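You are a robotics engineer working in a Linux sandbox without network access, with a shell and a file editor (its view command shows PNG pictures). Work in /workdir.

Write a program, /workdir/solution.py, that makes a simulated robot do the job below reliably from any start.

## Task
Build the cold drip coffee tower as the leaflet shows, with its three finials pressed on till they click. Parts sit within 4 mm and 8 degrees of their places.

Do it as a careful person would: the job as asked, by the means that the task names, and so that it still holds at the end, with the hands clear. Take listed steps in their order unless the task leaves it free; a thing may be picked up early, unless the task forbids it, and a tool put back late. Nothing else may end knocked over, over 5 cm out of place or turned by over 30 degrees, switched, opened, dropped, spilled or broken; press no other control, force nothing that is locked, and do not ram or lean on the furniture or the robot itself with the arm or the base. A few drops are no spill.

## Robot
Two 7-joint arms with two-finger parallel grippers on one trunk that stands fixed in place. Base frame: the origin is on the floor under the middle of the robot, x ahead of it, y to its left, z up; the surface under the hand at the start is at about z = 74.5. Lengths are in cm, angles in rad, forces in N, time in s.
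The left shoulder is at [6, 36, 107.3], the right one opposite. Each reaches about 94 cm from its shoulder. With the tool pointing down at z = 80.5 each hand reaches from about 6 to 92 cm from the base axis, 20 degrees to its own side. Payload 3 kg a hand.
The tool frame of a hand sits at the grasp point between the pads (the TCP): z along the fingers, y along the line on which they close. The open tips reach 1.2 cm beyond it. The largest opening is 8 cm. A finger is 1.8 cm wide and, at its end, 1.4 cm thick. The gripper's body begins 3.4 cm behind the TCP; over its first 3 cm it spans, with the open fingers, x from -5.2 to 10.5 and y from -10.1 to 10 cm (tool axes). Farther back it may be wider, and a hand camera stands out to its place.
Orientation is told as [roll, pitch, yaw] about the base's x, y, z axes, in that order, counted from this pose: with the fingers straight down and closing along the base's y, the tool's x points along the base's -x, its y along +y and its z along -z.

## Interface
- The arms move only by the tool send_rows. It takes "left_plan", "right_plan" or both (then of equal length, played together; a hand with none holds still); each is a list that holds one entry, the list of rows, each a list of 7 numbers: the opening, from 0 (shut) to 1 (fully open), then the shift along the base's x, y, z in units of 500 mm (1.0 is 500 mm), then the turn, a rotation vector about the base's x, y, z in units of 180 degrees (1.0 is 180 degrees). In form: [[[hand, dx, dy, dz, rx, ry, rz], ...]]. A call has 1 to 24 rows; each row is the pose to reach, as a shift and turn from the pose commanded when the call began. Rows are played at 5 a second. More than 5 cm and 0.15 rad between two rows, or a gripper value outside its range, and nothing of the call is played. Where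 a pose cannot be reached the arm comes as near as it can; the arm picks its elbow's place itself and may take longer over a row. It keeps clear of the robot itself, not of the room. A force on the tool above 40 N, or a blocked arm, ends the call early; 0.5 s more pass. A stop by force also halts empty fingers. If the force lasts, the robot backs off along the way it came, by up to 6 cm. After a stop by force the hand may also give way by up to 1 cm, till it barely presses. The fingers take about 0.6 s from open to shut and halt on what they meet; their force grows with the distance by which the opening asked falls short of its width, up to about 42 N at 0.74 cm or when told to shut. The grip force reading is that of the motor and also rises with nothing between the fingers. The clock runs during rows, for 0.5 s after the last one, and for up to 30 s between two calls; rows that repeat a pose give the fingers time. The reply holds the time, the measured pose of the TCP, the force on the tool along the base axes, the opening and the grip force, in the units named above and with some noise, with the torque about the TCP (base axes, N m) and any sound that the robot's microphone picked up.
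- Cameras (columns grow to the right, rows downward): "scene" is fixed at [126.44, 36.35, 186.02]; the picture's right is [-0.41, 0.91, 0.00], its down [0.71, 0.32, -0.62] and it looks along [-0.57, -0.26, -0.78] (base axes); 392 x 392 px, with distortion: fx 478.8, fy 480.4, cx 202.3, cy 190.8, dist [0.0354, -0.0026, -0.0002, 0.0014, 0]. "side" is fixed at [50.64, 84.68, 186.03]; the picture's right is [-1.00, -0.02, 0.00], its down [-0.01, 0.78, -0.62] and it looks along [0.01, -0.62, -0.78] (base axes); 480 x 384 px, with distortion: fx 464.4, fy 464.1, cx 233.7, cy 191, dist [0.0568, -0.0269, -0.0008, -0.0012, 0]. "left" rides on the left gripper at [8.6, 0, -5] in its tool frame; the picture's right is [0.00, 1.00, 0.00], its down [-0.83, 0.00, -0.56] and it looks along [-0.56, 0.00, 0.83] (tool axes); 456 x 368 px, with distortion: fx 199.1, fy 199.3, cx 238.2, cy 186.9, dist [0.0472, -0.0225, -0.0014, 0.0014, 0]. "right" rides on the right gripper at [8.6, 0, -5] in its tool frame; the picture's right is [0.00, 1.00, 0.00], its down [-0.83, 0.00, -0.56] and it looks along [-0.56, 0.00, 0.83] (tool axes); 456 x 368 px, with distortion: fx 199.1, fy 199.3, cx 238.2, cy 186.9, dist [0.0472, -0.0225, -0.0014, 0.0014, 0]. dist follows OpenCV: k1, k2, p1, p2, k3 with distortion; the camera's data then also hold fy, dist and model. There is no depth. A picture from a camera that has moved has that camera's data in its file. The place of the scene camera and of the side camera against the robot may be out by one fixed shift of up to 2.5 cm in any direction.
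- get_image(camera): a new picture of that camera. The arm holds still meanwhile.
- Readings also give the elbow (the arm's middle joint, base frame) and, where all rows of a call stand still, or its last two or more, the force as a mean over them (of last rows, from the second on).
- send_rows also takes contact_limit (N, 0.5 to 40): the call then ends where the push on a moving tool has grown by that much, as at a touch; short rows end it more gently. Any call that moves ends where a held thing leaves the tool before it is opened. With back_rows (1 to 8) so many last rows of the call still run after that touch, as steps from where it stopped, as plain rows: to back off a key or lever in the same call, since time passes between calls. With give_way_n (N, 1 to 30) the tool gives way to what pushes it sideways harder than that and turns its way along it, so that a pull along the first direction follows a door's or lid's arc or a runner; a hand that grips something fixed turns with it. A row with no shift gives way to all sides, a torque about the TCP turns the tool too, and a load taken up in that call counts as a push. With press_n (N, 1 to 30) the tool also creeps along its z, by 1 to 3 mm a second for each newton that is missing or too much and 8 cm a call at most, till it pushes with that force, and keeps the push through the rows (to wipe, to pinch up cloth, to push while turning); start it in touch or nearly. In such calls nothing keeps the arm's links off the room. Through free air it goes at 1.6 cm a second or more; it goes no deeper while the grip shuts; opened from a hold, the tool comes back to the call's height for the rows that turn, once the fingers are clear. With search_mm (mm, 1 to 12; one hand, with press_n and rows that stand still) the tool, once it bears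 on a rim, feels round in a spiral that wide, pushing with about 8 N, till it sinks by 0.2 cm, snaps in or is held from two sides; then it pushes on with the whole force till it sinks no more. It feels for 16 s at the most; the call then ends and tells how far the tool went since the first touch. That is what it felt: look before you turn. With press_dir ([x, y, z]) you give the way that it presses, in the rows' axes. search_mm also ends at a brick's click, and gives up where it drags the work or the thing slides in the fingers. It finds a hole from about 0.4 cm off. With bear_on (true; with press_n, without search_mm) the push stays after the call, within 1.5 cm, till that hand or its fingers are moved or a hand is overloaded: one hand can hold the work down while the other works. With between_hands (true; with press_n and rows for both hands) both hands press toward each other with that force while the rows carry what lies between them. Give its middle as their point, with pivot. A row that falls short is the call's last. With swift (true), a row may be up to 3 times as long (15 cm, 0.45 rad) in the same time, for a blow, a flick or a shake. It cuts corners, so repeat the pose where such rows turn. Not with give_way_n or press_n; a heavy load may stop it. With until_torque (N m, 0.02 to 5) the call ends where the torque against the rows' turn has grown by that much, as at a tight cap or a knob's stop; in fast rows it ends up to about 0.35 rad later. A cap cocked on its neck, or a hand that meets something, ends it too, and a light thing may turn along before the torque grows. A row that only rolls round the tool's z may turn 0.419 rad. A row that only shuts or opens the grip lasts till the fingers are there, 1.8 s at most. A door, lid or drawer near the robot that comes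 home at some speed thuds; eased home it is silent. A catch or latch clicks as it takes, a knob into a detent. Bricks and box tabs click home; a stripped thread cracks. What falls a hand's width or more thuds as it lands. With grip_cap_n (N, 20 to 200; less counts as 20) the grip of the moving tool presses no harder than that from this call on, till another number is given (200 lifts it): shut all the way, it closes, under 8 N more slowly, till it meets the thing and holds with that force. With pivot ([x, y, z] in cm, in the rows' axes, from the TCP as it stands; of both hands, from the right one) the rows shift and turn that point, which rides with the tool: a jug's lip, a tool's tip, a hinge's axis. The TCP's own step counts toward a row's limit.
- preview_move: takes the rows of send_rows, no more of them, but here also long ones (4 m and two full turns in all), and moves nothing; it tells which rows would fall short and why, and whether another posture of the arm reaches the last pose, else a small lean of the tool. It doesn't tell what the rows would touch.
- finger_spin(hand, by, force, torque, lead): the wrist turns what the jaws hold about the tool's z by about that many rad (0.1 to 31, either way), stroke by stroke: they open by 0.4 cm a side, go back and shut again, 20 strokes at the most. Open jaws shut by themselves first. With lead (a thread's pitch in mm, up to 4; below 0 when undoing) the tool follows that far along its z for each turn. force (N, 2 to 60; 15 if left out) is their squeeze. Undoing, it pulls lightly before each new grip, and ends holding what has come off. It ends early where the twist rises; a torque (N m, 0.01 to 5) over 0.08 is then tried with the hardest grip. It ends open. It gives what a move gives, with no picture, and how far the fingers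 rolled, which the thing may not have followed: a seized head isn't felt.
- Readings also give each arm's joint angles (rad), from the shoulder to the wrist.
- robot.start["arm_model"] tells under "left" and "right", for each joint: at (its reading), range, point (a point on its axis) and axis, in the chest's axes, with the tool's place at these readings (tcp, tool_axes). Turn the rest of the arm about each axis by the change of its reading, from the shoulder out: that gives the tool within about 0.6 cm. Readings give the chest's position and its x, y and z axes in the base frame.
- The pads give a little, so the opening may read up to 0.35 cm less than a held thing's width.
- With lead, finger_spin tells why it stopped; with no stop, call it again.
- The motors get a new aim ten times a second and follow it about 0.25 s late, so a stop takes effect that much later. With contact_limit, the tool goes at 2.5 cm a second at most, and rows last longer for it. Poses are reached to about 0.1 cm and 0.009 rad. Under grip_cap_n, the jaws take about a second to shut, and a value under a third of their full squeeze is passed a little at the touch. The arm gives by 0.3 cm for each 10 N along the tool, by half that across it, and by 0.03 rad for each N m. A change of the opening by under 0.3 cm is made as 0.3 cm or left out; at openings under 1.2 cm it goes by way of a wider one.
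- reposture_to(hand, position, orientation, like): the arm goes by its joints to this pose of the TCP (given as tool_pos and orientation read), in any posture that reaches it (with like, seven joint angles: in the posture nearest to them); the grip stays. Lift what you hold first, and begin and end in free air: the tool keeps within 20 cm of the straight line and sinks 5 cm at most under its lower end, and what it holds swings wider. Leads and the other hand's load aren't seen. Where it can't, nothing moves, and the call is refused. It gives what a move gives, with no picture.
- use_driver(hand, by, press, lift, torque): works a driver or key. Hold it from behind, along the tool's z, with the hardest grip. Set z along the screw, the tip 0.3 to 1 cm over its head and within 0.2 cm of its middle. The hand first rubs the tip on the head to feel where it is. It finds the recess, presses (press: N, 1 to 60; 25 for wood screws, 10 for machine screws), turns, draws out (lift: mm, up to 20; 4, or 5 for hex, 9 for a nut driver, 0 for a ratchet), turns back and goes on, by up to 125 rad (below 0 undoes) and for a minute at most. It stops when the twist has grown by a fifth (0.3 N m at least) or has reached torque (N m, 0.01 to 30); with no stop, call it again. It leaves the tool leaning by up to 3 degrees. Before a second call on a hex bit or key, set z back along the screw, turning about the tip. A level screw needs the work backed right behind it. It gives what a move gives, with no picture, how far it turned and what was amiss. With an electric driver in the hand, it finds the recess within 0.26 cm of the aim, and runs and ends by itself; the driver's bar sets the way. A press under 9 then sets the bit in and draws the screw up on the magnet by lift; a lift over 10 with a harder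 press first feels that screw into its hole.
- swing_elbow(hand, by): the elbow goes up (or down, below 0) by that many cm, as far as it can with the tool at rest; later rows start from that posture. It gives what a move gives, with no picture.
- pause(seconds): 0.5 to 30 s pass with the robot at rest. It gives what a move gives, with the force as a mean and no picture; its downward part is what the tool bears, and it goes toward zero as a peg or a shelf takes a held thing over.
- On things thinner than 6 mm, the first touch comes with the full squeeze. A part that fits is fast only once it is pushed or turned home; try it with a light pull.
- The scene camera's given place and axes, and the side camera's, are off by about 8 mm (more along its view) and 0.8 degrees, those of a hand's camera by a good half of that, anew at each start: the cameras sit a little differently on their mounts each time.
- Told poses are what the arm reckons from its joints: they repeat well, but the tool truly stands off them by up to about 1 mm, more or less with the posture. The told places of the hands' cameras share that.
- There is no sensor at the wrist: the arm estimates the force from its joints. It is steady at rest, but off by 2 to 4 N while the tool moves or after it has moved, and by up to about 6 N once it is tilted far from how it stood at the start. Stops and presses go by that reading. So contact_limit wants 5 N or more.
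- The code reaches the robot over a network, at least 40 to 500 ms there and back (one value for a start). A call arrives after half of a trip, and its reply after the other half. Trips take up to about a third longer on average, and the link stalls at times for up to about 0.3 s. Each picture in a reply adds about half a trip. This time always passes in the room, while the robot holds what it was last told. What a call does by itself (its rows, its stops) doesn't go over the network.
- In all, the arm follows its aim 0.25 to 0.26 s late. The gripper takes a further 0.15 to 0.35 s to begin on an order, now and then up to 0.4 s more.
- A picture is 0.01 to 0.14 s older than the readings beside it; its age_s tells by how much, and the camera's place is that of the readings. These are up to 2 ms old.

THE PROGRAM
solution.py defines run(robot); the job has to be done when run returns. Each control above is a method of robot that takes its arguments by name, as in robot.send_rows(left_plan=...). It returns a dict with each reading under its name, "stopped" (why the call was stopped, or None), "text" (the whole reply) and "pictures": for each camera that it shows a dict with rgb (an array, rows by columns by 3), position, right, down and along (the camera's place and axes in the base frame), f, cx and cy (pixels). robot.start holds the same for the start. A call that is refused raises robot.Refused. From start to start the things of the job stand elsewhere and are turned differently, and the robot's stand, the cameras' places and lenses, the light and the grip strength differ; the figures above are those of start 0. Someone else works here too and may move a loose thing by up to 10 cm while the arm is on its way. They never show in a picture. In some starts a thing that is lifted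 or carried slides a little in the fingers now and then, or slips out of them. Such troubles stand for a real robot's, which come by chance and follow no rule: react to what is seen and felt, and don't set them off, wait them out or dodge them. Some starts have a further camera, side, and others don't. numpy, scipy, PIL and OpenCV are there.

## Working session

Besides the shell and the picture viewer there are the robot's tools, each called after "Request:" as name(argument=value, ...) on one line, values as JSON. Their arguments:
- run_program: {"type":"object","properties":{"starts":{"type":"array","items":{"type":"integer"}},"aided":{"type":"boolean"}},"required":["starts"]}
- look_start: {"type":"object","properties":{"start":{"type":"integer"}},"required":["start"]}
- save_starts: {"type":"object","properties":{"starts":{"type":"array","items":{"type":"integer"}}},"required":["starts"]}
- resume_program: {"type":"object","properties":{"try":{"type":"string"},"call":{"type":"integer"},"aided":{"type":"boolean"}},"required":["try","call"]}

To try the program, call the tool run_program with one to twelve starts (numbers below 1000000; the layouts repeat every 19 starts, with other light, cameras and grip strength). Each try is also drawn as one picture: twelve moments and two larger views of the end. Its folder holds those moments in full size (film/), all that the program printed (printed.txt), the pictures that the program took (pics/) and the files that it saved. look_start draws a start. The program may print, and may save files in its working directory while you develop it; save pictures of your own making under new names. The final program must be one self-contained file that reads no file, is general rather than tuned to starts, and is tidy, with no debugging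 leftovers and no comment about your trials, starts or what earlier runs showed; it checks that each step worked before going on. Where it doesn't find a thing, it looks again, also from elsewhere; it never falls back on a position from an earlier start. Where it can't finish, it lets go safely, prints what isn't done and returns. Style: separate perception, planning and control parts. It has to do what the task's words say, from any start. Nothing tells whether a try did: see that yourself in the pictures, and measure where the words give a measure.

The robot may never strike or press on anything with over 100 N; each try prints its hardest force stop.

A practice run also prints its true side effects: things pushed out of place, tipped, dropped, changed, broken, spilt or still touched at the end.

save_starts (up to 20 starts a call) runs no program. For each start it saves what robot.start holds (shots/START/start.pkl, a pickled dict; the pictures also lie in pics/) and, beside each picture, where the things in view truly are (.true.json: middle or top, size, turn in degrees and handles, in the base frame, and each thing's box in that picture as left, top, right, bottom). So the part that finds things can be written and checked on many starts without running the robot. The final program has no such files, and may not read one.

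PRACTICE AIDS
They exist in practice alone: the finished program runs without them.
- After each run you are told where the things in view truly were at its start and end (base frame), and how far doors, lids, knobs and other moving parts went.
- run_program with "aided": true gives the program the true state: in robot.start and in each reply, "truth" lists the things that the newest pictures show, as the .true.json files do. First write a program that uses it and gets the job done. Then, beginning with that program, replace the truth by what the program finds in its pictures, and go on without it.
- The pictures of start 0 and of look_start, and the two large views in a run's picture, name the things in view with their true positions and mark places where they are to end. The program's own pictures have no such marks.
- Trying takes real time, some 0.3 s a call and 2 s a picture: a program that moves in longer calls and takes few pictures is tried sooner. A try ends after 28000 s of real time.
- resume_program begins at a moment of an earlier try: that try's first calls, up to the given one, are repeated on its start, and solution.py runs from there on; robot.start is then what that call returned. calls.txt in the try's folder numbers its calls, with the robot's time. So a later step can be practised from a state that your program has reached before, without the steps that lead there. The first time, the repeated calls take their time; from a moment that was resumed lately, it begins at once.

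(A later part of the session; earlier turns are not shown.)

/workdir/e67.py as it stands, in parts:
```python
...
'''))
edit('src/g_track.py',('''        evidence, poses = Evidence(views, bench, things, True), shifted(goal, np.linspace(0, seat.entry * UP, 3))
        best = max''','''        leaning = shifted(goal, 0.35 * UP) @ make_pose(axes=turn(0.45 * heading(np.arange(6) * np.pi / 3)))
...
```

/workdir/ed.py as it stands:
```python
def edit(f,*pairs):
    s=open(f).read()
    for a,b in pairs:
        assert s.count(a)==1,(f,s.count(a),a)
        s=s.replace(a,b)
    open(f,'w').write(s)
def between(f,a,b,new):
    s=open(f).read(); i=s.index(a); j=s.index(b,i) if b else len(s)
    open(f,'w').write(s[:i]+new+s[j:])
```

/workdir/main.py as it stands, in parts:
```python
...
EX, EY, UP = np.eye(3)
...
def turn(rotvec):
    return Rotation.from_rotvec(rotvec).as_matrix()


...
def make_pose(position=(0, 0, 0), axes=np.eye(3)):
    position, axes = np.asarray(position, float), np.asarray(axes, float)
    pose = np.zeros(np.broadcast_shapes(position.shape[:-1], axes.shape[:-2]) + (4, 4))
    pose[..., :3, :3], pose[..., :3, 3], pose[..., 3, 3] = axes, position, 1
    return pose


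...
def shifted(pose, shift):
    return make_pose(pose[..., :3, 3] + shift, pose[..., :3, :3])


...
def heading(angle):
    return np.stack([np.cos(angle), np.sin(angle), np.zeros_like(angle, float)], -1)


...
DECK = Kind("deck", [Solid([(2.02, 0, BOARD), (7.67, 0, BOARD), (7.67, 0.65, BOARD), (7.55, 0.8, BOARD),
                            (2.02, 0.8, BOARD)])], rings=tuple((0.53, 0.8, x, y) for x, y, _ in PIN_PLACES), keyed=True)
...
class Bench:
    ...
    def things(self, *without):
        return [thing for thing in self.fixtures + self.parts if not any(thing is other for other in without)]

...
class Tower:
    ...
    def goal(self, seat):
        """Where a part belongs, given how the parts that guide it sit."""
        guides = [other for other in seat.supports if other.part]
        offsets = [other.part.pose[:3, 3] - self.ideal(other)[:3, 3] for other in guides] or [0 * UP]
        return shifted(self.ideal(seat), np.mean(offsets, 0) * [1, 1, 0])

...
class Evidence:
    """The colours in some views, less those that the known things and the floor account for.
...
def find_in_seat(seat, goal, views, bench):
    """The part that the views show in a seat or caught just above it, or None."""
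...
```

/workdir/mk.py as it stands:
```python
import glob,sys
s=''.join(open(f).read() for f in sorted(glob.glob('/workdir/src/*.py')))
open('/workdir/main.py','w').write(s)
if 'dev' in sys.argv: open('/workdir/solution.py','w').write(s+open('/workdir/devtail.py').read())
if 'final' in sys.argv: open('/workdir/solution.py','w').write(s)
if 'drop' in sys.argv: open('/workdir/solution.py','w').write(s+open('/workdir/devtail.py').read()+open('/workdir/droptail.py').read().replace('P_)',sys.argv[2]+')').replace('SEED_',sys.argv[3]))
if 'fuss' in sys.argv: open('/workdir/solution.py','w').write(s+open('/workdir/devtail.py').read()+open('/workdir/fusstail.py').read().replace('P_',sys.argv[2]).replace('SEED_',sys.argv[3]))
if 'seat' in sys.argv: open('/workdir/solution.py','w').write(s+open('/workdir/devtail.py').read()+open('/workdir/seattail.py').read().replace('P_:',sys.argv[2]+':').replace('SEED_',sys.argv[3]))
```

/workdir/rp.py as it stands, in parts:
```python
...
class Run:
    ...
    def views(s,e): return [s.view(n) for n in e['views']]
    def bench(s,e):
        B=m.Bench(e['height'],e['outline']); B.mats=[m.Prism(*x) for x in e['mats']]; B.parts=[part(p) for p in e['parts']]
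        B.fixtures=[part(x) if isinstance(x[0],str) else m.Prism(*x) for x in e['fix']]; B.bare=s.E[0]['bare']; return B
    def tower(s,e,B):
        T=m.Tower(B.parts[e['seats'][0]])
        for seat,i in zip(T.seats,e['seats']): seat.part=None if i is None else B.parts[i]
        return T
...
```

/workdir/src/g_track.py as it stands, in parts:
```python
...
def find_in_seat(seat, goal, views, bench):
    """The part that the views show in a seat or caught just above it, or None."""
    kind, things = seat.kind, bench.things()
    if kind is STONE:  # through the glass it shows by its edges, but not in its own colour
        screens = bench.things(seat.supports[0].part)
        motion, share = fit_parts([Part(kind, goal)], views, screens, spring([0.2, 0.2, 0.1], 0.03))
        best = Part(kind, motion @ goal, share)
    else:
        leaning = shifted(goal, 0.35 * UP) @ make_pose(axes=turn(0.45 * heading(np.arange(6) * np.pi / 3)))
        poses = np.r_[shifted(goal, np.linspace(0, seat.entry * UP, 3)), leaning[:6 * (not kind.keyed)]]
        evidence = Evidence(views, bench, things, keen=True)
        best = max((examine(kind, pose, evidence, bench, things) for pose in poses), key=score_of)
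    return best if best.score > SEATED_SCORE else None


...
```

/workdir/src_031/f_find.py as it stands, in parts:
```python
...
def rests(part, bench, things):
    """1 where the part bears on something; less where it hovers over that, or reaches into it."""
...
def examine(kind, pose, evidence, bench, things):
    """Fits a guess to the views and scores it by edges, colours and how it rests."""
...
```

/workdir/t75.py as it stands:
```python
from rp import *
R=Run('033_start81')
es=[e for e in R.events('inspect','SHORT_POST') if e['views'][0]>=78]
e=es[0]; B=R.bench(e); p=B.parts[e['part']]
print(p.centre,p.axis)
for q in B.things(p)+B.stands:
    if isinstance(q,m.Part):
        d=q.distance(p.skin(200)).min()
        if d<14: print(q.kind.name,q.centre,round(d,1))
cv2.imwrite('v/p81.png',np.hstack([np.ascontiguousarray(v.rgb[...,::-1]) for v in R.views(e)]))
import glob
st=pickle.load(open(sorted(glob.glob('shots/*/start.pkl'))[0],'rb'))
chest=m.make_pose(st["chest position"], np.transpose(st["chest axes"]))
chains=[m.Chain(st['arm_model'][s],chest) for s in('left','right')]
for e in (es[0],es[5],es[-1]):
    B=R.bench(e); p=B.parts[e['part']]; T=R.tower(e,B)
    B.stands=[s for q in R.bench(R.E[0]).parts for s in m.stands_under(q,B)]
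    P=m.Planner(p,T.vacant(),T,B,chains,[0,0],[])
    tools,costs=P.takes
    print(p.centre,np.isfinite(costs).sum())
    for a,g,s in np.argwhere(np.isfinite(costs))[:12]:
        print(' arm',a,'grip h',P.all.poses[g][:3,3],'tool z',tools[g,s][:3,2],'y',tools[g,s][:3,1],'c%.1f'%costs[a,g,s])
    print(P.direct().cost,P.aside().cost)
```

```bash
cd /workdir && cat rp.py; cat t73.py; cat t74.py; cat devtail.py; cat seattail.py; grep -n "def examine" -A45 src/f_find.py
```

```text
from dev import *
import glob,functools
class Run:
    def __init__(s,d):
        s.d='runs/'+d; s.L=pickle.load(open(s.d+'/log.pkl','rb')); s.V=[l for l in s.L if l['ev']=='view']; s.E=[l for l in s.L if l['ev'] not in('view','play')]
        s.F=sorted([f for f in glob.glob(s.d+'/pics/*.png') if not os.path.basename(f).startswith('000')],key=lambda f:int(os.path.basename(f).split('_')[0]))
        assert len(s.F)>=len(s.V),(len(s.F),len(s.V))
    def view(s,n):
        l=s.V[n]; v=m.View(dict(l['pic'],rgb=np.ascontiguousarray(cv2.imread(s.F[n])[...,::-1])),l['mount'],l['gap'],part(l['load'])); v.n=n; v.truth=l['truth']; v.side=l['side']; return v
    def views(s,e): return [s.view(n) for n in e['views']]
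    def bench(s,e):
        B=m.Bench(e['height'],e['outline']); B.mats=[m.Prism(*x) for x in e['mats']]; B.parts=[part(p) for p in e['parts']]
        B.fixtures=[part(x) if isinstance(x[0],str) else m.Prism(*x) for x in e['fix']]; B.bare=s.E[0]['bare']; return B
    def tower(s,e,B):
        T=m.Tower(B.parts[e['seats'][0]])
        for seat,i in zip(T.seats,e['seats']): seat.part=None if i is None else B.parts[i]
        return T
    def events(s,ev,kind=None):
        return [e for e in s.E if e['ev']==ev and (kind is None or (e['load'] if ev=='load' else e['parts'][e['part']])[0]==kind)]
def part(p): return p and m.Part(getattr(m,p[0]),p[1].copy(),p[2])
from rp import *
import sys
m.SEATED_SCORE=-1
def score(T,seat,views,B):
    g=T.goal(seat)
    p=m.find_in_seat(seat,g,views,B)
    return p.score,np.linalg.norm(p.centre-m.Part(seat.kind,g).centre),np.degrees(m.angle_between(p.axis,m.UP))
for d in sys.argv[1:]:
    R=Run(d); last=None
    for e in R.E:
        if e['ev']=='tower': last=e
        if e['ev']=='seat':
            B=R.bench(e);T=R.tower(e,B);seat=T.seats[e['seat']];B.parts.pop(e['part'])
            full=score(T,seat,[R.view(e['first']),R.view(e['first']+1)],B)
            vs=R.views(last)[:2]
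            empty=score(T,seat,vs,B)
            print(d[-2:],seat.kind.name.ljust(14),'full %.2f d%.1f t%.0f'%full,' empty %.2f'%empty[0],flush=True)
from rp import *
import sys,inspect,re
src=open('main_old.py').read(); i=src.index('def fit_load('); j=src.index('def fit_tower(')
exec(src[i:j].replace('def fit_load','def fit_load_old'),m.__dict__)
n=k=0
for d in sys.argv[1:]:
    R=Run(d); first=None
    for e in R.E:
        if e['ev']=='confirm': first=-R.view(e['views'][-1]).tool[2,:3]
        if e['ev']=='load' and e['load'][0]!='DECK':
            V=R.views(e); down=-V[-1].tool[2,:3]; n+=1
            if first[2]>.96 and not .9<down[2]<.96: continue
            k+=1
            B=R.bench(e); load=part(e['load'])
            a=m.fit_load_old(load,V,B.things()); b=m.fit_load(load,V,B.things(),first)
            if np.abs(a.pose-b.pose).max()>1e-6:
                T=[t for t in V[-1].truth if KINDS.get(t['name']) is load.kind]
                tc=min((m.to_local(V[-1].tool,np.array([t['centre']]))[0] for t in T),key=np.linalg.norm) if T else 0
                print(d,e['views'],load.kind.name,'old',a.centre-tc,round(a.score,2),'new',b.centre-tc,round(b.score,2),flush=True)
print(n,k)


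# DEV ----------------------------------------------------------------------------------
import time as _t, pickle as _p, traceback as _tb, builtins as _b
np.set_printoptions(precision=2, suppress=True, linewidth=200)
_N={'drip tower base':BASE,'drip carafe':CARAFE,'short tower post':SHORT_POST,'long tower post':LONG_POST,'tower deck':DECK,'grounds glass':GROUNDS_GLASS,'filter stone':STONE,'water flask':FLASK,'flask lid':LID,'finial':FINIAL}
_KN={v:k for k,v in list(globals().items()) if isinstance(v,Kind)}
_S=dict(truth=[],n=0,t=0,log=[],calls=0,f=None,b=None)
def _w(*a):
    print(f"{_S['t']:.0f}s c{_S['calls']} p{_S['n']}",*a,file=_S['f'],flush=True)
def _pk(p): return p and (_KN[p.kind],p.pose.copy(),p.score)
def _err(p):
    T=[t for t in _S['truth'] if _N.get(t['name']) is p.kind]
    if not T: return f'{p.centre} t{np.degrees(np.arccos(np.clip(p.axis[2],-1,1))):.0f} s{p.score:.2f} notruth'
    t=min(T,key=lambda t:np.linalg.norm(p.centre-t['centre']))
    s=f"{p.centre} err{p.centre-t['centre']} t{np.degrees(np.arccos(np.clip(p.axis[2],-1,1))):.1f}/{t['tilt']} s{p.score:.2f}"
    if p.kind.keyed: s+=f" dyaw{(np.degrees(np.arctan2(p.pose[1,0],p.pose[0,0]))-t['yaw']-90+60)%120-60:.1f}"
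    return s
class _R:
    def __init__(s,r): s.r=r; s.start=r.start; s.Refused=r.Refused
    def __getattr__(s,k):
        def f(**kw):
            try: o=getattr(s.r,k)(**kw)
            except s.Refused as e: _w('REFUSED',k,e); raise
            _S['calls']+=1; _S['t']=o.get('time_s',_S['t'])
            if k=='get_image':
                t=o.get('truth') or []; _S['truth']=t['things'] if isinstance(t,dict) else t
                _S['pic']={a:b for a,b in o['pictures'][kw['camera']].items() if a!='rgb'}
            ex=[x for x in o['text'].split('\n') if x and not x.startswith(('left_','right_','chest','time_s','left joints','right joints','stopped','every row','stops so far'))] if k!='get_image' else []
            if o['stopped'] or ex:
                side='left' if 'left_plan' in kw else 'right'
                _w('   ',k,(o['stopped'] or '')[:90],str(ex)[:230],o.get(side+'_tool_pos'),o.get(side+'_force'),o.get(side+'_finger_gap'))
            if k=='reposture_to': _w('REPOSTURE',kw['hand'])
            return o
        return f
def _hook(c,name,after=None,before=None):
    o=getattr(c,name) if isinstance(c,type) else c[name]
    def f(*a,**k):
        if before: before(*a,**k)
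        r=o(*a,**k)
        if after: after(r,*a,**k)
        return r
    if isinstance(c,type): setattr(c,name,f)
    else: c[name]=f
def _look(v,arm):
    v.n=_S['n']; _S['n']+=1
    _S['log'].append(dict(ev='view',n=v.n,side=arm.side,pic=_S['pic'],mount=arm.mount,gap=arm.gap,load=_pk(arm.load),truth=_S['truth'],joints=arm.joints,call=_S['calls']))
def _ev(ev,views=(),**k):
    B=_S['b']; bench=B.bench
    _S['log'].append(dict(ev=ev,views=[v.n for v in views],parts=[_pk(p) for p in bench.parts],fix=[_pk(p) if isinstance(p,Part) else (p.pose,p.section,p.half_width) for p in bench.fixtures],
        mats=[(p.pose,p.section,p.half_width) for p in bench.mats],outline=bench.outline,height=bench.height,bare=bench.bare if ev=='survey' else None,
        seats=[bench.parts.index(s.part) if s.part in bench.parts else None for s in B.tower.seats] if B.tower else None,**k))
def _held(arm): return Part(arm.load.kind,arm.pose@arm.load.pose,arm.load.score)
_hook(Arm,'look',_look)
_hook(Builder,'__init__',lambda r,b,robot:_S.update(b=b))
_hook(Builder,'survey',lambda r,b:(_ev('survey'),_w('survey',b.bench.height,[(p.kind.name[:5],round(p.score,2)) for p in b.bench.parts+b.bench.fixtures if isinstance(p,Part)])))
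_hook(globals(),'find_again',before=lambda p,v,bench:_ev('inspect',v,part=bench.parts.index(p)),after=lambda r,p,v,bench:_w('inspect',p.kind.name,len(v),_err(r) if r else 'NONE','moved %.1f'%np.linalg.norm(r.centre-p.centre) if r else ''))
_hook(Builder,'confirm',before=lambda b,p,v:_ev('confirm',v,part=b.bench.parts.index(p)),after=lambda r,b,p,v:_w('  confirm',_err(p)))
_hook(Builder,'pick',before=lambda b,arm,p,mv,v:_w('PICK',p.kind.name,arm.side,'c%.1f'%mv.cost,'ball' if mv.as_ball else 'seat' if mv.seat else 'rest','lean %.0f'%np.degrees(angle_between(mv.take[:3,2],-UP)),'slant %.0f'%np.degrees(angle_between(mv.take[:3,2],-p.axis))),after=lambda r,b,arm,*a:_w('  gap',arm.gap,'q',arm.joints))
_hook(Builder,'recover',before=lambda b:_p.dump(_S['log'],open('log.pkl','wb')))
_hook(globals(),'fit_tower',before=lambda t,g,v,b:_ev('tower',v,guides=[t.seats.index(s) for s in g]),after=lambda r,t,g,v,b:_w('  tower',r,'%.2f'%_S['tshare'],[_err(s.part) for s in g][:1]))
_hook(globals(),'fit_parts',after=lambda r,p,*a,**k:p[0].kind is BASE and _S.update(tshare=r[1]))
_hook(globals(),'find_tower',before=lambda t,v,b:_ev('findtower',v),after=lambda r,t,v,b:_w('FINDTOWER',r,_err(t.foot.part)))
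_hook(globals(),'find_parts',before=lambda w,v,bench,known,lo,hi,*a,**k:_S['b'].bench is bench and _ev('find',v,wanted={_KN[a]:b for a,b in w.items()},lo=lo,hi=hi))
def _play(r,arm,path,**k):
    if len(path)>3 and not r:
        q=arm.chain.follow(path[None],_S['q0'])[0][0,-1]; d=np.abs(q-arm.joints).max()
        _S['log'].append(dict(ev='play',side=arm.side,q0=_S['q0'],q1=arm.joints,path=path.astype('f4')))
_hook(Arm,'play',before=lambda arm,path,**k:_S.update(q0=arm.joints),after=_play)
def _elb(r,arm):
    if np.abs(arm.joints-_S['qe']).max()>1e-9: _w('  elbow',_S['qe'],arm.joints,arm.pose[:3,3]-_S['pe'])
_hook(Arm,'raise_elbow',before=lambda arm:_S.update(qe=arm.joints,pe=arm.pose[:3,3]),after=_elb)
_hook(globals(),"fit_load",before=lambda l,v,th,d:_ev("load",v,load=_pk(l),down=d),after=lambda r,l,v,th,d:_w('  load',r.pose[:3,3]-l.pose[:3,3],np.degrees(rotvec(r.pose[:3,:3]@l.pose[:3,:3].T)),'s%.2f'%r.score))
_hook(Builder,'sink',before=lambda b,arm,t:arm.load and _w('  over',_err(_held(arm)),'lean %.0f'%np.degrees(angle_between(arm.pose[:3,2],-UP))),after=lambda r,b,arm,t:_w('  left %.2f'%r))
_hook(globals(),'is_gone',after=lambda r,p,v,b:r and (_ev('gone',v,part=b.parts.index(p)),_w('GONE',p.kind.name,_err(p))))
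_hook(Builder,'check_seat',before=lambda b,arm,p,s:_ev('seat',part=b.bench.parts.index(p),seat=b.tower.seats.index(s),first=_S['n']),after=lambda r,b,arm,p,s:_w('SEATED',p.kind.name,_err(p),'cpu %.0f'%_t.process_time()))
_hook(Builder,'put_back',after=lambda r,b,arm:_w('PUTBACK',r))
_hook(Builder,'blocker_of',after=lambda r,b,p:_w('BLOCKER',p.kind.name,r and r.kind.name))
_hook(Builder,'put_by',after=lambda r,b,arm,g:_w('PUTBY',r.kind.name,r.centre,r.axis))
_hook(Builder,'search_near',after=lambda r,b,p:_w('search_near',p.kind.name,[_err(q) for q in b.known(p.kind)]))
_hook(Builder,'search_table',after=lambda r,b:(_ev('search'),_w('search_table',{k.name:len(b.known(k)) for k in CONTENTS if len(b.known(k))<CONTENTS[k]})))
_hook(Builder,'travel',after=lambda r,b,arm,end,then=None:r or _w('NOWAY',arm.side,arm.pose[:3,3],end[:3,3],end[:3,2],arm.joints))
_hook(Builder,'retrace',after=lambda r,b,arm:_w('RETRACE',r))
_hook(Mishap,'__init__',lambda r,s,msg:_w('MISHAP',msg))
_run=run
def run(robot):
    _S['f']=open('dev.txt','w')
    try: _run(_R(robot))
    except Exception: _w(_tb.format_exc()); print(_tb.format_exc()[-600:])
    _w('END cpu %.0f'%_t.process_time()); _p.dump(_S['log'],open('log.pkl','wb'))

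# DEV forced slips just over the seat
_SE=dict(rng=None,done=set())
_low=Builder.lower
def _low2(b,arm,goal,above):
    if _SE['rng'] is None: _SE['rng']=np.random.default_rng(int(abs(arm.robot.start['left_tool_pos'][0]*100+arm.robot.start['right_tool_pos'][1]*1000))+SEED_)
    g=_SE['rng']; k=arm.load.kind
    if b.tower.distance(goal[:3,3])<7 and (k,round(goal[2,3]/5)) not in _SE['done'] and g.uniform()<P_:
        _SE['done'].add((k,round(goal[2,3]/5)))
        h=above if g.uniform()<.75 else g.uniform(0.3,above)
        off=np.r_[g.normal(size=2)*g.choice([0.15,0.3,0.5]),0] if h==above else 0*UP
        arm.go(shifted(aligned(arm.load,goal,arm.pose),h*UP+off),0.4,contact_limit=TOUCH)
        load,arm.load=arm.load,None
        _w('DROP',k.name,'h%.1f'%h,off,_err(Part(k,arm.pose@load.pose)))
        arm.set_gap(open_gap(max(arm.gap,arm.width))); arm.stand(3)
        arm.go(drawn_back(arm.pose,retreat_of(k,inverse(load.pose))),1.0); arm.set_gap(0)
        arm.load=load; arm.stand(2)
    return _low(b,arm,goal,above)
Builder.lower=_low2
_hook(globals(),'find_in_seat',before=lambda s,g,v,b:_ev('inseat',v,seat=_S['b'].tower.seats.index(s)),after=lambda r,s,g,v,b:_w('INSEAT',s.kind.name,len(v),_err(r) if r else 'NONE'))
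310:def examine(kind, pose, evidence, bench, things):
311-    """Fits a guess to the views and scores it by edges, colours and how it rests."""
312-    views = best_views(Part(kind, pose).centre, evidence.views, 5)
313-    if len(views) < 2:
314-        return Part(kind, pose)
315-    if kind.keyed:
316-        pose = with_best_spin(kind, pose, evidence)
317-    lean = 0.01 if kind in (BASE, HOLDER) else 0.15
318-
319-    def fitted(start, blurs):
320-        motion, edges = fit_parts([Part(kind, start)], views, things, spring(0.6, [lean, lean, 0.15]), blurs)
321-        part = Part(kind, motion @ start)
322-        plausible = rests(part, bench, things) * (0.9 if part.axis[2] < -0.5 else 1)
323-        return replace(part, score=float(np.sqrt(edges * colour_match(part, views, evidence, things))) * plausible)
324-
325-    part = fitted(pose, COARSE_TO_FINE)
326-    slides = (-0.5, 0.5) if 0.25 < part.score < SURE_SCORE else ()  # one ring is easily taken for the next
327-    return max([part] + [fitted(shifted(part.pose, slide * part.axis), FINE) for slide in slides], key=score_of)
328-
329-
330-class Gleam:
331-    """The brass that some views show round a place. Being a mirror, brass is sure to show its
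332-    colour only where it reflects the light from above."""
333-
334-    def __init__(self, centre, views, evidence):
335-        self.views, self.maps, self.totals = views, [], []
336-        self.points, self.normals, colours, self.areas = FINIAL.solids[0].surface(0.27)
337-        self.bore = colours == DARK
338-        for view in views:
339-            window = Evidence.silhouette(view, centre + 2.3 * unit(FINIAL.skin - FINIAL.middle))
340-            colours = evidence.images[view].astype(np.float32) / 255
341-            brass = (colours[..., BRASS] + colours[..., WHITE]) * window
342-            self.maps.append(np.dstack([brass, colours[..., [TABLE, MAT, BOARD]].sum(2)]))
343-            depth = (centre - view.eye) @ view.pose[:3, 2]
344-            self.totals.append(brass.sum() * depth ** 3 / np.linalg.norm(centre - view.eye) / view.focal.prod())
345-
346-    def overlap(self, poses):
347-        """How well a finial in each of these poses accounts for it, from 0 to 1."""
348-        points = to_world(poses, self.points).astype(np.float32)
349-        normals = (self.normals @ np.swapaxes(poses[:, :3, :3], 1, 2)).astype(np.float32)
350-        shares = []
351-        for view, image, total in zip(self.views, self.maps, self.totals):
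352-            towards = unit(view.eye - points.mean((0, 1))).astype(np.float32)
353-            facing = np.maximum(normals @ towards, 0)
354-            lit = np.clip(3 * (2 * facing * normals[..., 2] - towards[2]) + 0.5, 0, 1)
355-            brass, floor = np.moveaxis(sample(image, view.project(points)), -1, 0)
```

```bash
cd /workdir && cat src/b_kit.py
```

```text
# ======================================================================================
# The kit
# ======================================================================================

TABLE, MAT, BOARD, DARK, LIGHT, BRASS, GLASS, WHITE, SHADE = range(9)
LOOKS_LIKE = {BOARD: [BOARD, DARK], DARK: [DARK, BOARD], LIGHT: [LIGHT, DARK], BRASS: [BRASS, LIGHT, DARK, WHITE],
              GLASS: [GLASS, WHITE], WHITE: [WHITE, GLASS], SHADE: [DARK]}
PIN_CIRCLE = 6.2
PIN_PLACES = PIN_CIRCLE * heading(np.radians([0.0, 120.0, 240.0]))


class Solid:
    """A solid of revolution from its outline: rows of radius, height and the colour up to the next row."""

    STEP, MARGIN = 0.05, 4.0

    def __init__(self, outline, offset=(0, 0, 0)):
        self.corners = np.array(outline, float)[:, :2]
        self.colours = np.array(outline)[:, 2].astype(int)
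        self.offset = np.array(offset, float)
        self.sides = np.roll(self.corners, -1, 0) - self.corners
        self.normals = unit(self.sides[:, ::-1] * [1, -1])
        self.real = (self.corners[:, 0] > 0) | (self.sides[:, 0] > 0)
        self.low = np.array([0, self.corners[:, 1].min() - self.MARGIN])
        self.high = self.corners.max(0) + self.MARGIN
        grid = lattice(*[np.arange(a, b + self.STEP, self.STEP) for a, b in zip(self.low, self.high)])
        distance, inside = np.full(grid.shape[:2], np.inf), np.zeros(grid.shape[:2], bool)
        for start, side in zip(self.corners[self.real], self.sides[self.real]):
            along = np.clip((grid - start) @ side / (side @ side), 0, 1)
            distance = np.minimum(distance, np.linalg.norm(grid - start - along[..., None] * side, axis=-1))
            if side[1]:
                share = (grid[..., 1] + 1e-4 - start[1]) / side[1]
                inside ^= (share >= 0) & (share < 1) & (grid[..., 0] < start[0] + share * side[0])
        self.field = np.where(inside, -distance, distance).astype(np.float32)

    def distance(self, points):
        """Signed distance to the surface."""
        local = points - self.offset.astype(points.dtype)
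        row = np.hypot(local[..., 0], local[..., 1]) / self.STEP
        column = (local[..., 2] - float(self.low[1])) / self.STEP
        rows, columns = self.field.shape
        near_row, near_column = np.minimum(row, rows - 1), np.clip(column, 0, columns - 1)
        beyond = self.STEP * np.hypot(row - near_row, column - near_column)
        return self.field[(near_row + 0.5).astype(int), (near_column + 0.5).astype(int)] + beyond

    def surface(self, spacing):
        """Points spread over the surface, with their normals, colours and areas."""
        points, normals, colours, areas = [], [], [], []
        for k in np.flatnonzero(self.real):
            count = max(1, round(np.linalg.norm(self.sides[k]) / spacing))
            for j in range(count):
                radius, height = self.corners[k] + self.sides[k] * (j + 0.5) / count
                around = max(3, round(2 * np.pi * radius / spacing))
                out = heading((np.arange(around) + 0.5 * j) * 2 * np.pi / around)
                points.append(self.offset + radius * out + height * UP)
                normals.append(self.normals[k, 0] * out + self.normals[k, 1] * UP)
                colours.append(np.full(around, self.colours[k]))
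                areas.append(np.full(around, 2 * np.pi * radius * np.linalg.norm(self.sides[k]) / count / around))
        return [np.concatenate(values) for values in (points, normals, colours, areas)]


@dataclass(eq=False)
class Kind:
    """What all parts of one sort have in common."""
    name: str
    solids: list
    rings: tuple = ()  # further circles that show as edges: radius, height, x, y
    grips: tuple = ()  # where the jaws may close across the axis: height and width
    makeshifts: tuple = ()  # the same, but only good for putting the part by
    rests: tuple = ((0, 0),)  # tilts in degrees at which it may be let go on the table, and at which it then settles
    keyed: bool = False  # whether its turn about its own axis matters

    def __post_init__(self):
        self.radius = self.solids[0].corners[:, 0].max()
        self.height = max(solid.corners[:, 1].max() for solid in self.solids)
        self.middle = UP * self.height / 2
        self.reach = float(np.hypot(self.radius, self.height / 2))
        spacing = np.clip(self.radius / 4, 0.45, 1.3)
        surfaces = [solid.surface(spacing) for solid in self.solids]
        self.skin, self.normals, self.colours, _ = map(np.concatenate, zip(*surfaces))
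        labels = np.concatenate([surface[2] + 10 * k for k, surface in enumerate(surfaces)])
        self.patches = [labels == label for label in np.unique(labels)]  # one for each colour of each solid
        self.colour = int(np.bincount(self.colours)[:SHADE].argmax())

    def rest_height(self, axes):
        """How high the middle is when the part lies on a flat top with its axis along these directions."""
        radius, height = (self.solids[0].corners - [0, self.height / 2]).T
        rise = axes[..., 2:]
        return (radius * np.sqrt(np.maximum(1 - rise ** 2, 0)) - height * rise).max(-1)

    def distance(self, points):
        return np.min([solid.distance(points) for solid in self.solids], 0)


def post_kind(name, body, length, colour):
    outline = [(0, 0, BRASS), (0.98, 0, BRASS), (0.98, 1.65, colour), (0.98, body, colour), (0.48, body, BRASS),
               (0.48, length - 0.2, BRASS), (0.32, length, BRASS), (0, length, BRASS)]
    return Kind(name, [Solid(outline)], grips=((body - 0.6, 2.0), (body - 1.6, 2.0), (body / 2, 2.0)),
                makeshifts=((0.6, 2.0), (body / 4, 2.0), (body * 0.7, 2.0)), rests=((0, 0), (90, 90)))


def vessel_kind(name, nozzle, shoulder, radius, length):
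    """A glass with a nozzle and a neck below its shoulder, and a brass band round its mouth."""
    outline = [*nozzle, (1.65, shoulder - 1.1, GLASS), (1.65, shoulder, GLASS), (radius - 0.2, shoulder, GLASS),
               (radius, shoulder + 0.22, GLASS), (radius, length - 0.3, BRASS), (radius, length, BRASS),
               (radius - 0.23, length, BRASS), (radius - 0.23, length - 0.3, GLASS), (0, length - 0.3, GLASS)]
    return Kind(name, [Solid(outline)], grips=((length - 1.6, 2 * radius), (length - 2.8, 2 * radius)),
                makeshifts=((shoulder + 1.0, 2 * radius), (shoulder + 2.4, 2 * radius)), rests=((90, 90), (70, 90)))


BASE = Kind("base", [
    Solid([(0, 0, SHADE), (8.8, 0, BOARD), (8.8, 1.85, BOARD), (8.45, 2.2, BOARD), (0, 2.2, BOARD)]),
    Solid([(3.22, 2.2, BRASS), (3.67, 2.2, BRASS), (3.67, 2.7, BRASS), (3.22, 2.7, BRASS)]),
    *[Solid([(0, 2.2, BRASS), (0.48, 2.2, BRASS), (0.48, 3.5, BRASS), (0.32, 3.7, BRASS), (0, 3.7, BRASS)], place)
      for place in PIN_PLACES],
], keyed=True)
DECK = Kind("deck", [Solid([(2.02, 0, BOARD), (7.67, 0, BOARD), (7.67, 0.65, BOARD), (7.55, 0.8, BOARD),
                            (2.02, 0.8, BOARD)])], rings=tuple((0.53, 0.8, x, y) for x, y, _ in PIN_PLACES), keyed=True)
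SHORT_POST = post_kind("short post", 10.5, 12.7, DARK)
LONG_POST = post_kind("long post", 12.2, 13.9, LIGHT)
CARAFE = Kind("carafe", [Solid([
    (0, 0, GLASS), (2.8, 0, GLASS), (3.0, 0.2, GLASS), (3.0, 4.92, GLASS), (2.34, 6.45, BOARD), (2.34, 7.11, BOARD),
    (2.16, 7.11, GLASS), (2.32, 7.6, GLASS), (2.08, 7.6, GLASS), (1.93, 7.25, BOARD), (1.93, 6.6, GLASS),
    (0, 6.6, GLASS)])], grips=((4.6, 6.0), (3.6, 6.0)), makeshifts=((0.9, 6.0), (2.2, 6.0)),
    rests=((0, 0), (90, 90), (15, 0), (70, 90)))
GROUNDS_GLASS = vessel_kind("grounds glass", [(0, 0, WHITE), (0.35, 0, WHITE), (0.35, 0.7, WHITE), (1.4, 1.3, GLASS)],
                            2.6, 2.8, 8.9)
FLASK = vessel_kind("flask", [(0, 0, BRASS), (0.2, 0, BRASS), (0.2, 0.8, BRASS), (0.57, 1.0, BRASS),
                              (0.57, 2.35, BRASS), (1.3, 2.7, GLASS)], 4.0, 3.0, 11.9)
STONE = Kind("filter stone", [Solid([
    (0, 0, WHITE), (2.15, 0, WHITE), (2.35, 0.33, WHITE), (2.27, 0.5, WHITE), (0.2, 0.5, GLASS), (0.2, 6.1, GLASS),
    (0.7, 6.1, GLASS), (0.7, 7.0, GLASS), (0.5, 7.2, GLASS), (0, 7.2, GLASS)])],
    grips=((7.25, 1.4), (6.7, 1.4)), makeshifts=((0.3, 4.7),), rests=((0, 0), (20, 0), (104, 104), (80, 104)))
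LID = Kind("lid", [Solid([
    (0, 0, BOARD), (2.4, 0, BOARD), (2.7, 0.3, BOARD), (2.7, 0.8, BOARD), (3.08, 0.8, BOARD), (3.08, 1.18, BOARD),
    (2.9, 1.38, BOARD), (0.88, 1.38, BOARD), (0.88, 2.66, BOARD), (0.6, 3.0, BOARD), (0, 3.0, BOARD)])],
    grips=((2.75, 1.76),), makeshifts=((1.0, 6.16),), rests=((0, 0), (22, 0), (45, 0), (62, 0), (145, 145)))
FINIAL = Kind("finial", [Solid([
    (0, 0, DARK), (0.52, 0, BRASS), (0.98, 0, BRASS), (0.98, 1.27, BRASS), (0.85, 1.55, BRASS), (0.67, 1.79, BRASS),
    (0.33, 2.01, BRASS), (0, 2.1, BRASS)])],
    grips=((1.4, 2.0), (1.15, 2.0)), rests=((0, 0), (90, 90), (17, 0), (107, 90), (159, 90)))
HOLDER = Kind("holder", [Solid([(1.9, 0, LIGHT), (2.7, 0, LIGHT), (2.7, 3.5, LIGHT), (1.9, 3.5, SHADE)])])
PEG = Kind("peg", [Solid([(0, 0, LIGHT), (0.45, 0, LIGHT), (0.45, 1.2, LIGHT), (0, 1.2, LIGHT)])])
CONTENTS = {BASE: 1, DECK: 2, SHORT_POST: 3, LONG_POST: 3, CARAFE: 1, GROUNDS_GLASS: 1, FLASK: 1, STONE: 1, LID: 1,
            FINIAL: 3}


@dataclass(eq=False)
class Part:
    kind: Kind
    pose: np.ndarray
    score: float = 0.0  # how well the pictures bore this pose out, 0 to 1

    @property
    def axis(self):
        return self.pose[:3, 2]

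    @property
    def centre(self):
        return self.pose[:3, 3] + self.axis * self.kind.height / 2

    @property
    def reach(self):
        return self.kind.reach

    def skin(self, count=40):
        """About so many points on the surface."""
        return to_world(self.pose, self.kind.skin[::1 + len(self.kind.skin) // count])

    def distance(self, points):
        return self.kind.distance(to_local(self.pose.astype(points.dtype), points))

    def patches(self, keen):
        """Groups of points on the surface, each with its own material or all that may show within it."""
        skin = to_world(self.pose, self.kind.skin + 0.2 * self.kind.normals)
        groups = [(skin[chosen], self.kind.colours[chosen][0]) for chosen in self.kind.patches]
        return [(points, [own] if keen else LOOKS_LIKE[own]) for points, own in groups if own < SHADE or not keen]


class Prism:
    """A convex section in the local x-z plane, drawn out along y to both sides."""

    def __init__(self, pose, section, half_width):
        self.pose, self.half_width = pose, half_width
        self.section = np.array(section, np.float32)
        self.normals = unit((np.roll(self.section, -1, 0) - self.section)[:, ::-1] * [1, -1]).astype(np.float32)
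        middle = (self.section.min(0) + self.section.max(0)) / 2
        self.centre = to_world(pose, np.array([[middle[0], 0, middle[1]]]))[0]
        self.reach = np.hypot(np.linalg.norm(self.section - middle, axis=1).max(), half_width)

    def distance(self, points):
        local = to_local(self.pose.astype(points.dtype), points)
        faces = (local[..., ::2] @ self.normals.T - (self.section * self.normals).sum(1)).max(-1)
        return np.maximum(faces, np.abs(local[..., 1]) - self.half_width)

    def corners(self):
        return to_world(self.pose, np.array([(x, y * self.half_width, z) for x, z in self.section for y in (-1, 1)]))

    def patches(self, _):
        return [(self.corners(), list(range(BOARD, SHADE)))]


def haze(centre, reach, top):
    """The space up to some height, and to some reach round a place."""
    section = [(-reach, -30), (reach, -30), (reach, 0), (-reach, 0)]
    return Prism(make_pose([centre[0], centre[1], top]), section, reach)


MAT_HEIGHT = 1.0
BATTEN_SECTION, BATTEN_PLACES = [(-4.1, 0), (4.1, 0), (4.1, 1.2), (-4.1, 1.2)], (-3.5 * EY, 3.5 * EY)
LEAFLET_SECTION = [(-0.3, 0), (19.3, 0), (19.3, 1), (16.5, 27.2), (14.7, 27.2), (-0.3, 1)]
LEAFLET_HALF_WIDTH = 21.0


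@dataclass
class Bench:
    """What is known of the table and of all that stands on it."""
    height: float
    outline: np.ndarray = None
    bare: np.ndarray = None  # places where the table or a mat was seen to be empty
    mats: list = field(default_factory=list)
    stands: list = field(default_factory=list)  # the pegs and battens on which posts and decks come
    hazes: list = field(default_factory=list)  # spaces anywhere within which a part may be
    fixtures: list = field(default_factory=list)
    parts: list = field(default_factory=list)

    def without(self, parts):
        return replace(self, parts=[part for part in self.parts if part not in parts])

    def things(self, *without):
        return [thing for thing in self.fixtures + self.parts if not any(thing is other for other in without)]

    def obstacles(self, *without):
        return self.mats + self.stands + self.hazes + self.things(*without)

    def floor(self, points):
        """The height of the table or the mat under these points."""
        level = points * [1, 1, 0] + UP * (self.height + MAT_HEIGHT / 2)
        on_mats = sum((mat.distance(level) < 0 for mat in self.mats), np.zeros(level.shape[:-1]))
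        return self.height + MAT_HEIGHT * (on_mats > 0)

    def perch(self, point):
        """The height of the base or the highest deck that lies under a point; 0 if none does."""
        boards = [part for part in self.parts if part.kind.keyed
                  and np.linalg.norm((point - part.centre)[:2]) < part.kind.radius]
        tops = [part.pose[2, 3] + part.kind.solids[0].corners[:, 1].max() for part in boards]
        return max([top for top in tops if top < point[2]], default=0)

    def inset(self, points):
        """How far within the table's edge these points lie."""
        inward = unit((np.roll(self.outline, -1, 0) - self.outline)[:, ::-1] * [-1, 1])
        return (points[..., :2] @ inward.T - (self.outline * inward).sum(1)).min(-1)


@dataclass(eq=False)
class Seat:
    """A place in the tower."""
    kind: Kind
    place: np.ndarray  # of the part's origin, in the frame of the base
    entry: float = 0.0  # how far the part goes down from where it may first touch
    supports: tuple = ()  # the seats of the parts that guide it
    part: Part = None
    pressed: bool = False


class Tower:
    """The seats in the steps of the leaflet, and the parts that sit in them."""

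    def __init__(self, base):
        self.foot = Seat(BASE, 0 * UP, part=base)
        carafe = Seat(CARAFE, 2.2 * UP, 0.5, (self.foot,))
        short_posts = [Seat(SHORT_POST, place + 2.2 * UP, 1.5, (self.foot,)) for place in PIN_PLACES]
        lower_deck = Seat(DECK, 12.7 * UP, 2.2, short_posts)
        glass = Seat(GROUNDS_GLASS, 10.9 * UP, 2.6, (lower_deck,))
        stone = Seat(STONE, 13.9 * UP, 5.9, (glass,))
        long_posts = [Seat(LONG_POST, post.place + 11.3 * UP, 1.4, (post,)) for post in short_posts]
        upper_deck = Seat(DECK, 25.7 * UP, 1.7, long_posts)
        finials = [Seat(FINIAL, post.place + 13.15 * UP, 0.75, (post,)) for post in long_posts]
        flask = Seat(FLASK, 22.5 * UP, 4.0, (upper_deck,))
        lid = Seat(LID, 33.5 * UP, 0.8, (flask,))
        self.steps = [[carafe], short_posts, [lower_deck], [glass], [stone], long_posts, [upper_deck], finials,
                      [flask], [lid]]
        self.seats = [self.foot, *itertools.chain(*self.steps)]

    def parts(self):
        return [seat.part for seat in self.seats if seat.part]

    def ideal(self, seat):
        return self.foot.part.pose @ make_pose(seat.place)

    def goal(self, seat):
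        """Where a part belongs, given how the parts that guide it sit."""
        guides = [other for other in seat.supports if other.part]
        offsets = [other.part.pose[:3, 3] - self.ideal(other)[:3, 3] for other in guides] or [0 * UP]
        return shifted(self.ideal(seat), np.mean(offsets, 0) * [1, 1, 0])

    def vacant(self):
        """The seats that are next to be filled."""
        free = ([seat for seat in step if not seat.part] for step in self.steps)
        return next(filter(None, free), [])

    def top(self):
        return max(part.pose[2, 3] + part.kind.height for part in self.parts())

    def admit(self, part, seat):
        """Enters a part in a seat if it sits there, and tells whether it does."""
        ideal = Part(seat.kind, self.goal(seat))
        off, lean = (0.75, 0.7) if seat.kind is FINIAL else (0.4, 0.12)  # a finial can be set upright on its pin
        if np.linalg.norm(part.centre - ideal.centre) > off or angle_between(part.axis, UP) > lean:
            return False
        part.pose, seat.part = shifted(ideal.pose, (part.centre - ideal.centre) * [1, 1, 0]), part
        return True

    def take_out(self, part):
        """Frees the part's seat, if it has one. Gives how far it has to rise to come free."""
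        for seat in self.seats:
            if seat.part is part:
                seat.part = None
                return seat.entry + 1.8
        return 0

    def last_in(self):
        """The parts that can be taken out again, in the order for that."""
        filled = [seat for seat in self.seats[:0:-1] if seat.part]
        return [seat.part for seat in itertools.takewhile(lambda seat: not seat.pressed, filled)]

    def distance(self, points):
        """How far these points lie from the tower's axis."""
        return np.linalg.norm((points - self.foot.part.centre)[..., :2], axis=-1)
```

```bash
cd /workdir && grep -n "DROP\|INSEAT\|MISHAP\|SEATED\|PICK" runs/033_start78/dev.txt | cut -c1-200 | head -60; cat > t76.py <<'E'
from rp import *
R=Run('033_start78')
m.SEATED_SCORE=-1
for e in R.E:
    if e['ev']=='inseat':
        B=R.bench(e);T=R.tower(e,B);seat=T.seats[e['seat']]
        if seat.kind is not m.DECK: continue
        V=R.views(e); g=T.goal(seat)
        print(e['views'],'goal',g[:3,3],[ (t['centre'],t['tilt'],t['yaw']) for t in V[-1].truth if t['name']=='tower deck'])
        p=m.find_in_seat(seat,g,V,B); print(' now',p.centre,p.score)
        ev=m.Evidence(V,B,B.things(),keen=True)
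        for r in (0.6,0.9):
          for k in range(6):
            q=m.examine(m.DECK,m.shifted(g,seat.entry*m.UP+r*m.heading(k*np.pi/3)),ev,B,B.things())
            print('  ',r,k,q.centre,round(q.score,2),round(m.rests(q,B,B.things()),2))
        cv2.imwrite('v/p78.png',np.hstack([np.ascontiguousarray(v.rgb[...,::-1]) for v in V]))
        break
E
OMP_NUM_THREADS=1 python t76.py; grep -n "def rests" -A25 src/f_find.py
```

```text
7:128s c94 p28 PICK carafe left c1.9 seat lean 0 slant 0
17:156s c117 p35 SEATED carafe [58.51  0.49 80.53] err[-0.09 -0.01  0.03] t0.0/0 s0.61 cpu 31
20:170s c129 p38 PICK short post left c2.0 seat lean 0 slant 0
27:194s c146 p43 DROP short post h2.2 [-0.   -0.17  0.  ] [62.48  4.93 85.29] err[-0.22 -0.27  0.19] t0.0/0 s0.00
28:201s c151 p43 MISHAP the short post slipped out of the left hand
29:212s c162 p46 INSEAT short post 3 [62.55  5.16 83.14] err[-0.15 -0.04  0.14] t0.1/0 s0.56
34:227s c173 p49 PICK short post left c2.9 seat lean 0 slant 0
44:262s c197 p56 SEATED short post [52.35  1.66 83.08] err[-0.15 -0.04  0.08] t0.0/0 s0.83 cpu 43
47:272s c206 p59 PICK short post left c2.2 seat lean 0 slant 0
57:314s c231 p66 SEATED short post [60.41 -5.36 83.07] err[-0.19  0.04  0.07] t0.0/0 s0.61 cpu 48
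61:335s c245 p69 PICK deck right c3.0 seat lean 0 slant 0
68:360s c262 p74 DROP deck h2.9 [ 0.71 -0.68  0.  ] [59.42 -0.19 90.41] err[ 0.82 -0.79 -0.09] t0.0/0 s0.00 dyaw-0.3
69:366s c267 p74 MISHAP the deck slipped out of the right hand
70:376s c278 p77 INSEAT deck 3 NONE
75:482s c371 p105 INSEAT deck 3 NONE
80:497s c383 p108 PICK deck left c2.9 seat lean 0 slant 0
92:594s c451 p130 MISHAP the deck does not go in
104:639s c477 p136 PICK deck left c5.2 seat lean 0 slant 0
110:679s c503 p144 MISHAP the tower is not where it was
121:722s c529 p150 PICK deck left c6.0 seat lean 0 slant 0
127:761s c555 p158 MISHAP the tower is not where it was
138:805s c581 p164 PICK deck left c8.5 seat lean 0 slant 0
145:845s c608 p172 MISHAP the tower is not where it was
157:888s c634 p178 PICK deck left c9.3 seat lean 0 slant 0
163:930s c660 p186 MISHAP the tower is not where it was
174:975s c686 p192 PICK deck left c12.0 seat lean 0 slant 0
180:1013s c712 p200 MISHAP the tower is not where it was
191:1056s c738 p206 PICK deck left c12.7 seat lean 0 slant 0
197:1096s c765 p214 MISHAP the tower is not where it was
209:1142s c791 p220 PICK deck left c15.3 seat lean 0 slant 0
215:1180s c817 p228 MISHAP the tower is not where it was
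226:1224s c843 p234 PICK deck left c16.1 seat lean 0 slant 0
232:1263s c869 p242 MISHAP the tower is not where it was
243:1315s c896 p248 PICK deck left c17.7 rest lean 0 slant 0
255:1350s c920 p254 PICK deck left c4.3 seat lean 0 slant 0
261:1392s c946 p262 MISHAP the tower is not where it was
273:1426s c968 p268 PICK deck left c5.2 seat lean 0 slant 0
279:1463s c994 p276 MISHAP the tower is not where it was
292:1508s c1021 p282 PICK deck left c7.7 seat lean 0 slant 0
298:1549s c1047 p290 MISHAP the tower is not where it was
309:1593s c1073 p296 PICK deck left c8.5 seat lean 0 slant 0
316:1635s c1100 p304 MISHAP the tower is not where it was
327:1679s c1126 p310 PICK deck left c11.2 seat lean 0 slant 0
333:1720s c1152 p318 MISHAP the tower is not where it was
345:1765s c1178 p324 PICK deck left c12.0 seat lean 0 slant 0
351:1802s c1204 p332 MISHAP the tower is not where it was
362:1846s c1230 p338 PICK deck left c14.6 seat lean 0 slant 0
368:1892s c1256 p346 MISHAP the tower is not where it was
[74, 75, 76] goal [58.69  0.46 87.15] [([57.8, 35.2, 77.1], 0, -91.0), ([59.3, -0.1, 89.8], 0, -41.0)]
 now [58.77  0.47 89.75] 0.2804830327340922
   0.6 0 [59.41  0.49 90.22] 0.3 0.97
   0.6 1 [59.07  1.01 89.27] 0.26 1.0
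   0.6 2 [58.31  0.92 89.76] 0.21 0.84
   0.6 3 [58.14  0.48 89.76] 0.24 0.99
   0.6 4 [58.43 -0.11 89.71] 0.23 0.84
   0.6 5 [59.18 -0.16 89.78] 0.33 0.84
   0.9 0 [59.62  0.38 89.61] 0.36 1.0
   0.9 1 [59.12  1.26 89.75] 0.22 0.84
   0.9 2 [58.22  1.28 89.86] 0.31 1.0
   0.9 3 [57.79  0.46 89.74] 0.24 1.0
   0.9 4 [58.25 -0.34 90.26] 0.3 0.94
   0.9 5 [59.44 -0.2  89.84] 0.46 0.84
297:def rests(part, bench, things):
298-    """1 where the part bears on something; less where it hovers over that, or reaches into it."""
299-    drops = np.arange(0, 2.1, 0.1)
300-    points = (part.skin(200) - np.multiply.outer(drops, UP)[:, None]).astype(np.float32)
301-    near = [thing for thing in bench.mats + bench.stands + things
302-            if np.linalg.norm(thing.centre - part.centre) < thing.reach + part.reach + 2]
303-    gaps = np.array([part.centre[2] - part.kind.rest_height(part.axis) - bench.height - drops]
304-                    + [thing.distance(points).min(1) for thing in near])
305-    bears = (gaps < np.minimum(gaps[:, :1], 0) - 0.1).any(0)
306-    misfit = max(drops[np.argmax(np.r_[bears[:-1], True])] - 0.15, -gaps[:, 0].min())
307-    return 0.7 + 0.3 * float(np.exp(-(misfit / {FINIAL: 0.5, DECK: 2.0}.get(part.kind, 0.9)) ** 4))
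308-
309-
310-def examine(kind, pose, evidence, bench, things):
311-    """Fits a guess to the views and scores it by edges, colours and how it rests."""
312-    views = best_views(Part(kind, pose).centre, evidence.views, 5)
313-    if len(views) < 2:
314-        return Part(kind, pose)
315-    if kind.keyed:
316-        pose = with_best_spin(kind, pose, evidence)
317-    lean = 0.01 if kind in (BASE, HOLDER) else 0.15
318-
319-    def fitted(start, blurs):
320-        motion, edges = fit_parts([Part(kind, start)], views, things, spring(0.6, [lean, lean, 0.15]), blurs)
321-        part = Part(kind, motion @ start)
322-        plausible = rests(part, bench, things) * (0.9 if part.axis[2] < -0.5 else 1)
```

```bash
cd /workdir && python - <<'E'
from ed import edit
edit('src/g_track.py',('''        leaning = shifted(goal, 0.35 * UP) @ make_pose(axes=turn(0.45 * heading(np.arange(6) * np.pi / 3)))
        poses = np.r_[shifted(goal, np.linspace(0, seat.entry * UP, 3)), leaning[:6 * (not kind.keyed)]]
''','''        sides = heading(np.arange(6) * np.pi / 3)
        leaning = shifted(goal, 0.35 * UP) @ make_pose(axes=turn(0.45 * sides))
        on_pin_tips = shifted(goal, seat.entry * UP + 0.9 * sides)
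        poses = np.r_[shifted(goal, np.linspace(0, seat.entry * UP, 3)), on_pin_tips if kind is DECK else leaning]
'''))
E
python mk.py; OMP_NUM_THREADS=1 python t76.py | head -2; OMP_NUM_THREADS=1 python t75.py | cut -c1-170
```

```text
[74, 75, 76] goal [58.69  0.46 87.15] [([57.8, 35.2, 77.1], 0, -91.0), ([59.3, -0.1, 89.8], 0, -41.0)]
 now [59.44 -0.2  89.84] 0.4638408444366768
[56.92 -4.14 75.57] [ 0.98 -0.19 -0.  ]
deck [ 46.73 -24.18  77.05] 13.1
base [50.54  9.88 76.39] 3.1
long post [ 63.59 -17.89  82.41] 11.3
long post [63.96 -8.87 82.49] 2.4
long post [ 63.84 -13.39  82.37] 6.8
lid [ 55.41 -10.96  76.76] 2.9
finial [ 43.36 -12.79  76.6 ] 10.6
[56.92 -4.14 75.57] 4
 arm 0 grip h [-0.7   0.    2.62] tool z [-0.05 -0.25 -0.97] y [ 0.18  0.95 -0.26] c20.9
 arm 0 grip h [0.7  0.   2.62] tool z [-0.05 -0.25 -0.97] y [-0.18 -0.95  0.26] c21.2
 arm 1 grip h [-0.7   0.    2.62] tool z [-0.05 -0.25 -0.97] y [ 0.18  0.95 -0.26] c20.7
 arm 1 grip h [0.7  0.   2.62] tool z [-0.05 -0.25 -0.97] y [-0.18 -0.95  0.26] c20.8
inf 30.6584383448822
[56.96 -4.15 75.5 ] 0
inf inf
[56.96 -4.15 75.47] 0
inf inf
```

```bash
cd /workdir && sed -e 's/if e\[.ev.\]==.seat.:/if e["ev"]=="seat" and e["parts"][e["part"]][0]=="DECK":/' t73.py > t77.py && (OMP_NUM_THREADS=1 python t77.py 032_start69 032_start70 032_start71 032_start72 032_start73 032_start74 033_start75 033_start76 033_start79 033_start80 033_start82 2>&1 | tail -30)
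```

```text
69 deck           full 0.56 d0.0 t0  empty 0.17
70 deck           full 0.66 d0.1 t0  empty 0.20
71 deck           full 0.63 d0.0 t0  empty 0.20
72 deck           full 0.63 d0.1 t0  empty 0.21
72 deck           full 0.62 d0.0 t0  empty 0.23
74 deck           full 0.61 d0.0 t0  empty 0.22
76 deck           full 0.61 d0.1 t0  empty 0.17
79 deck           full 0.65 d0.1 t0  empty 0.22
79 deck           full 0.62 d0.1 t0  empty 0.22
80 deck           full 0.57 d0.1 t0  empty 0.21
82 deck           full 0.65 d0.0 t0  empty 0.22
```

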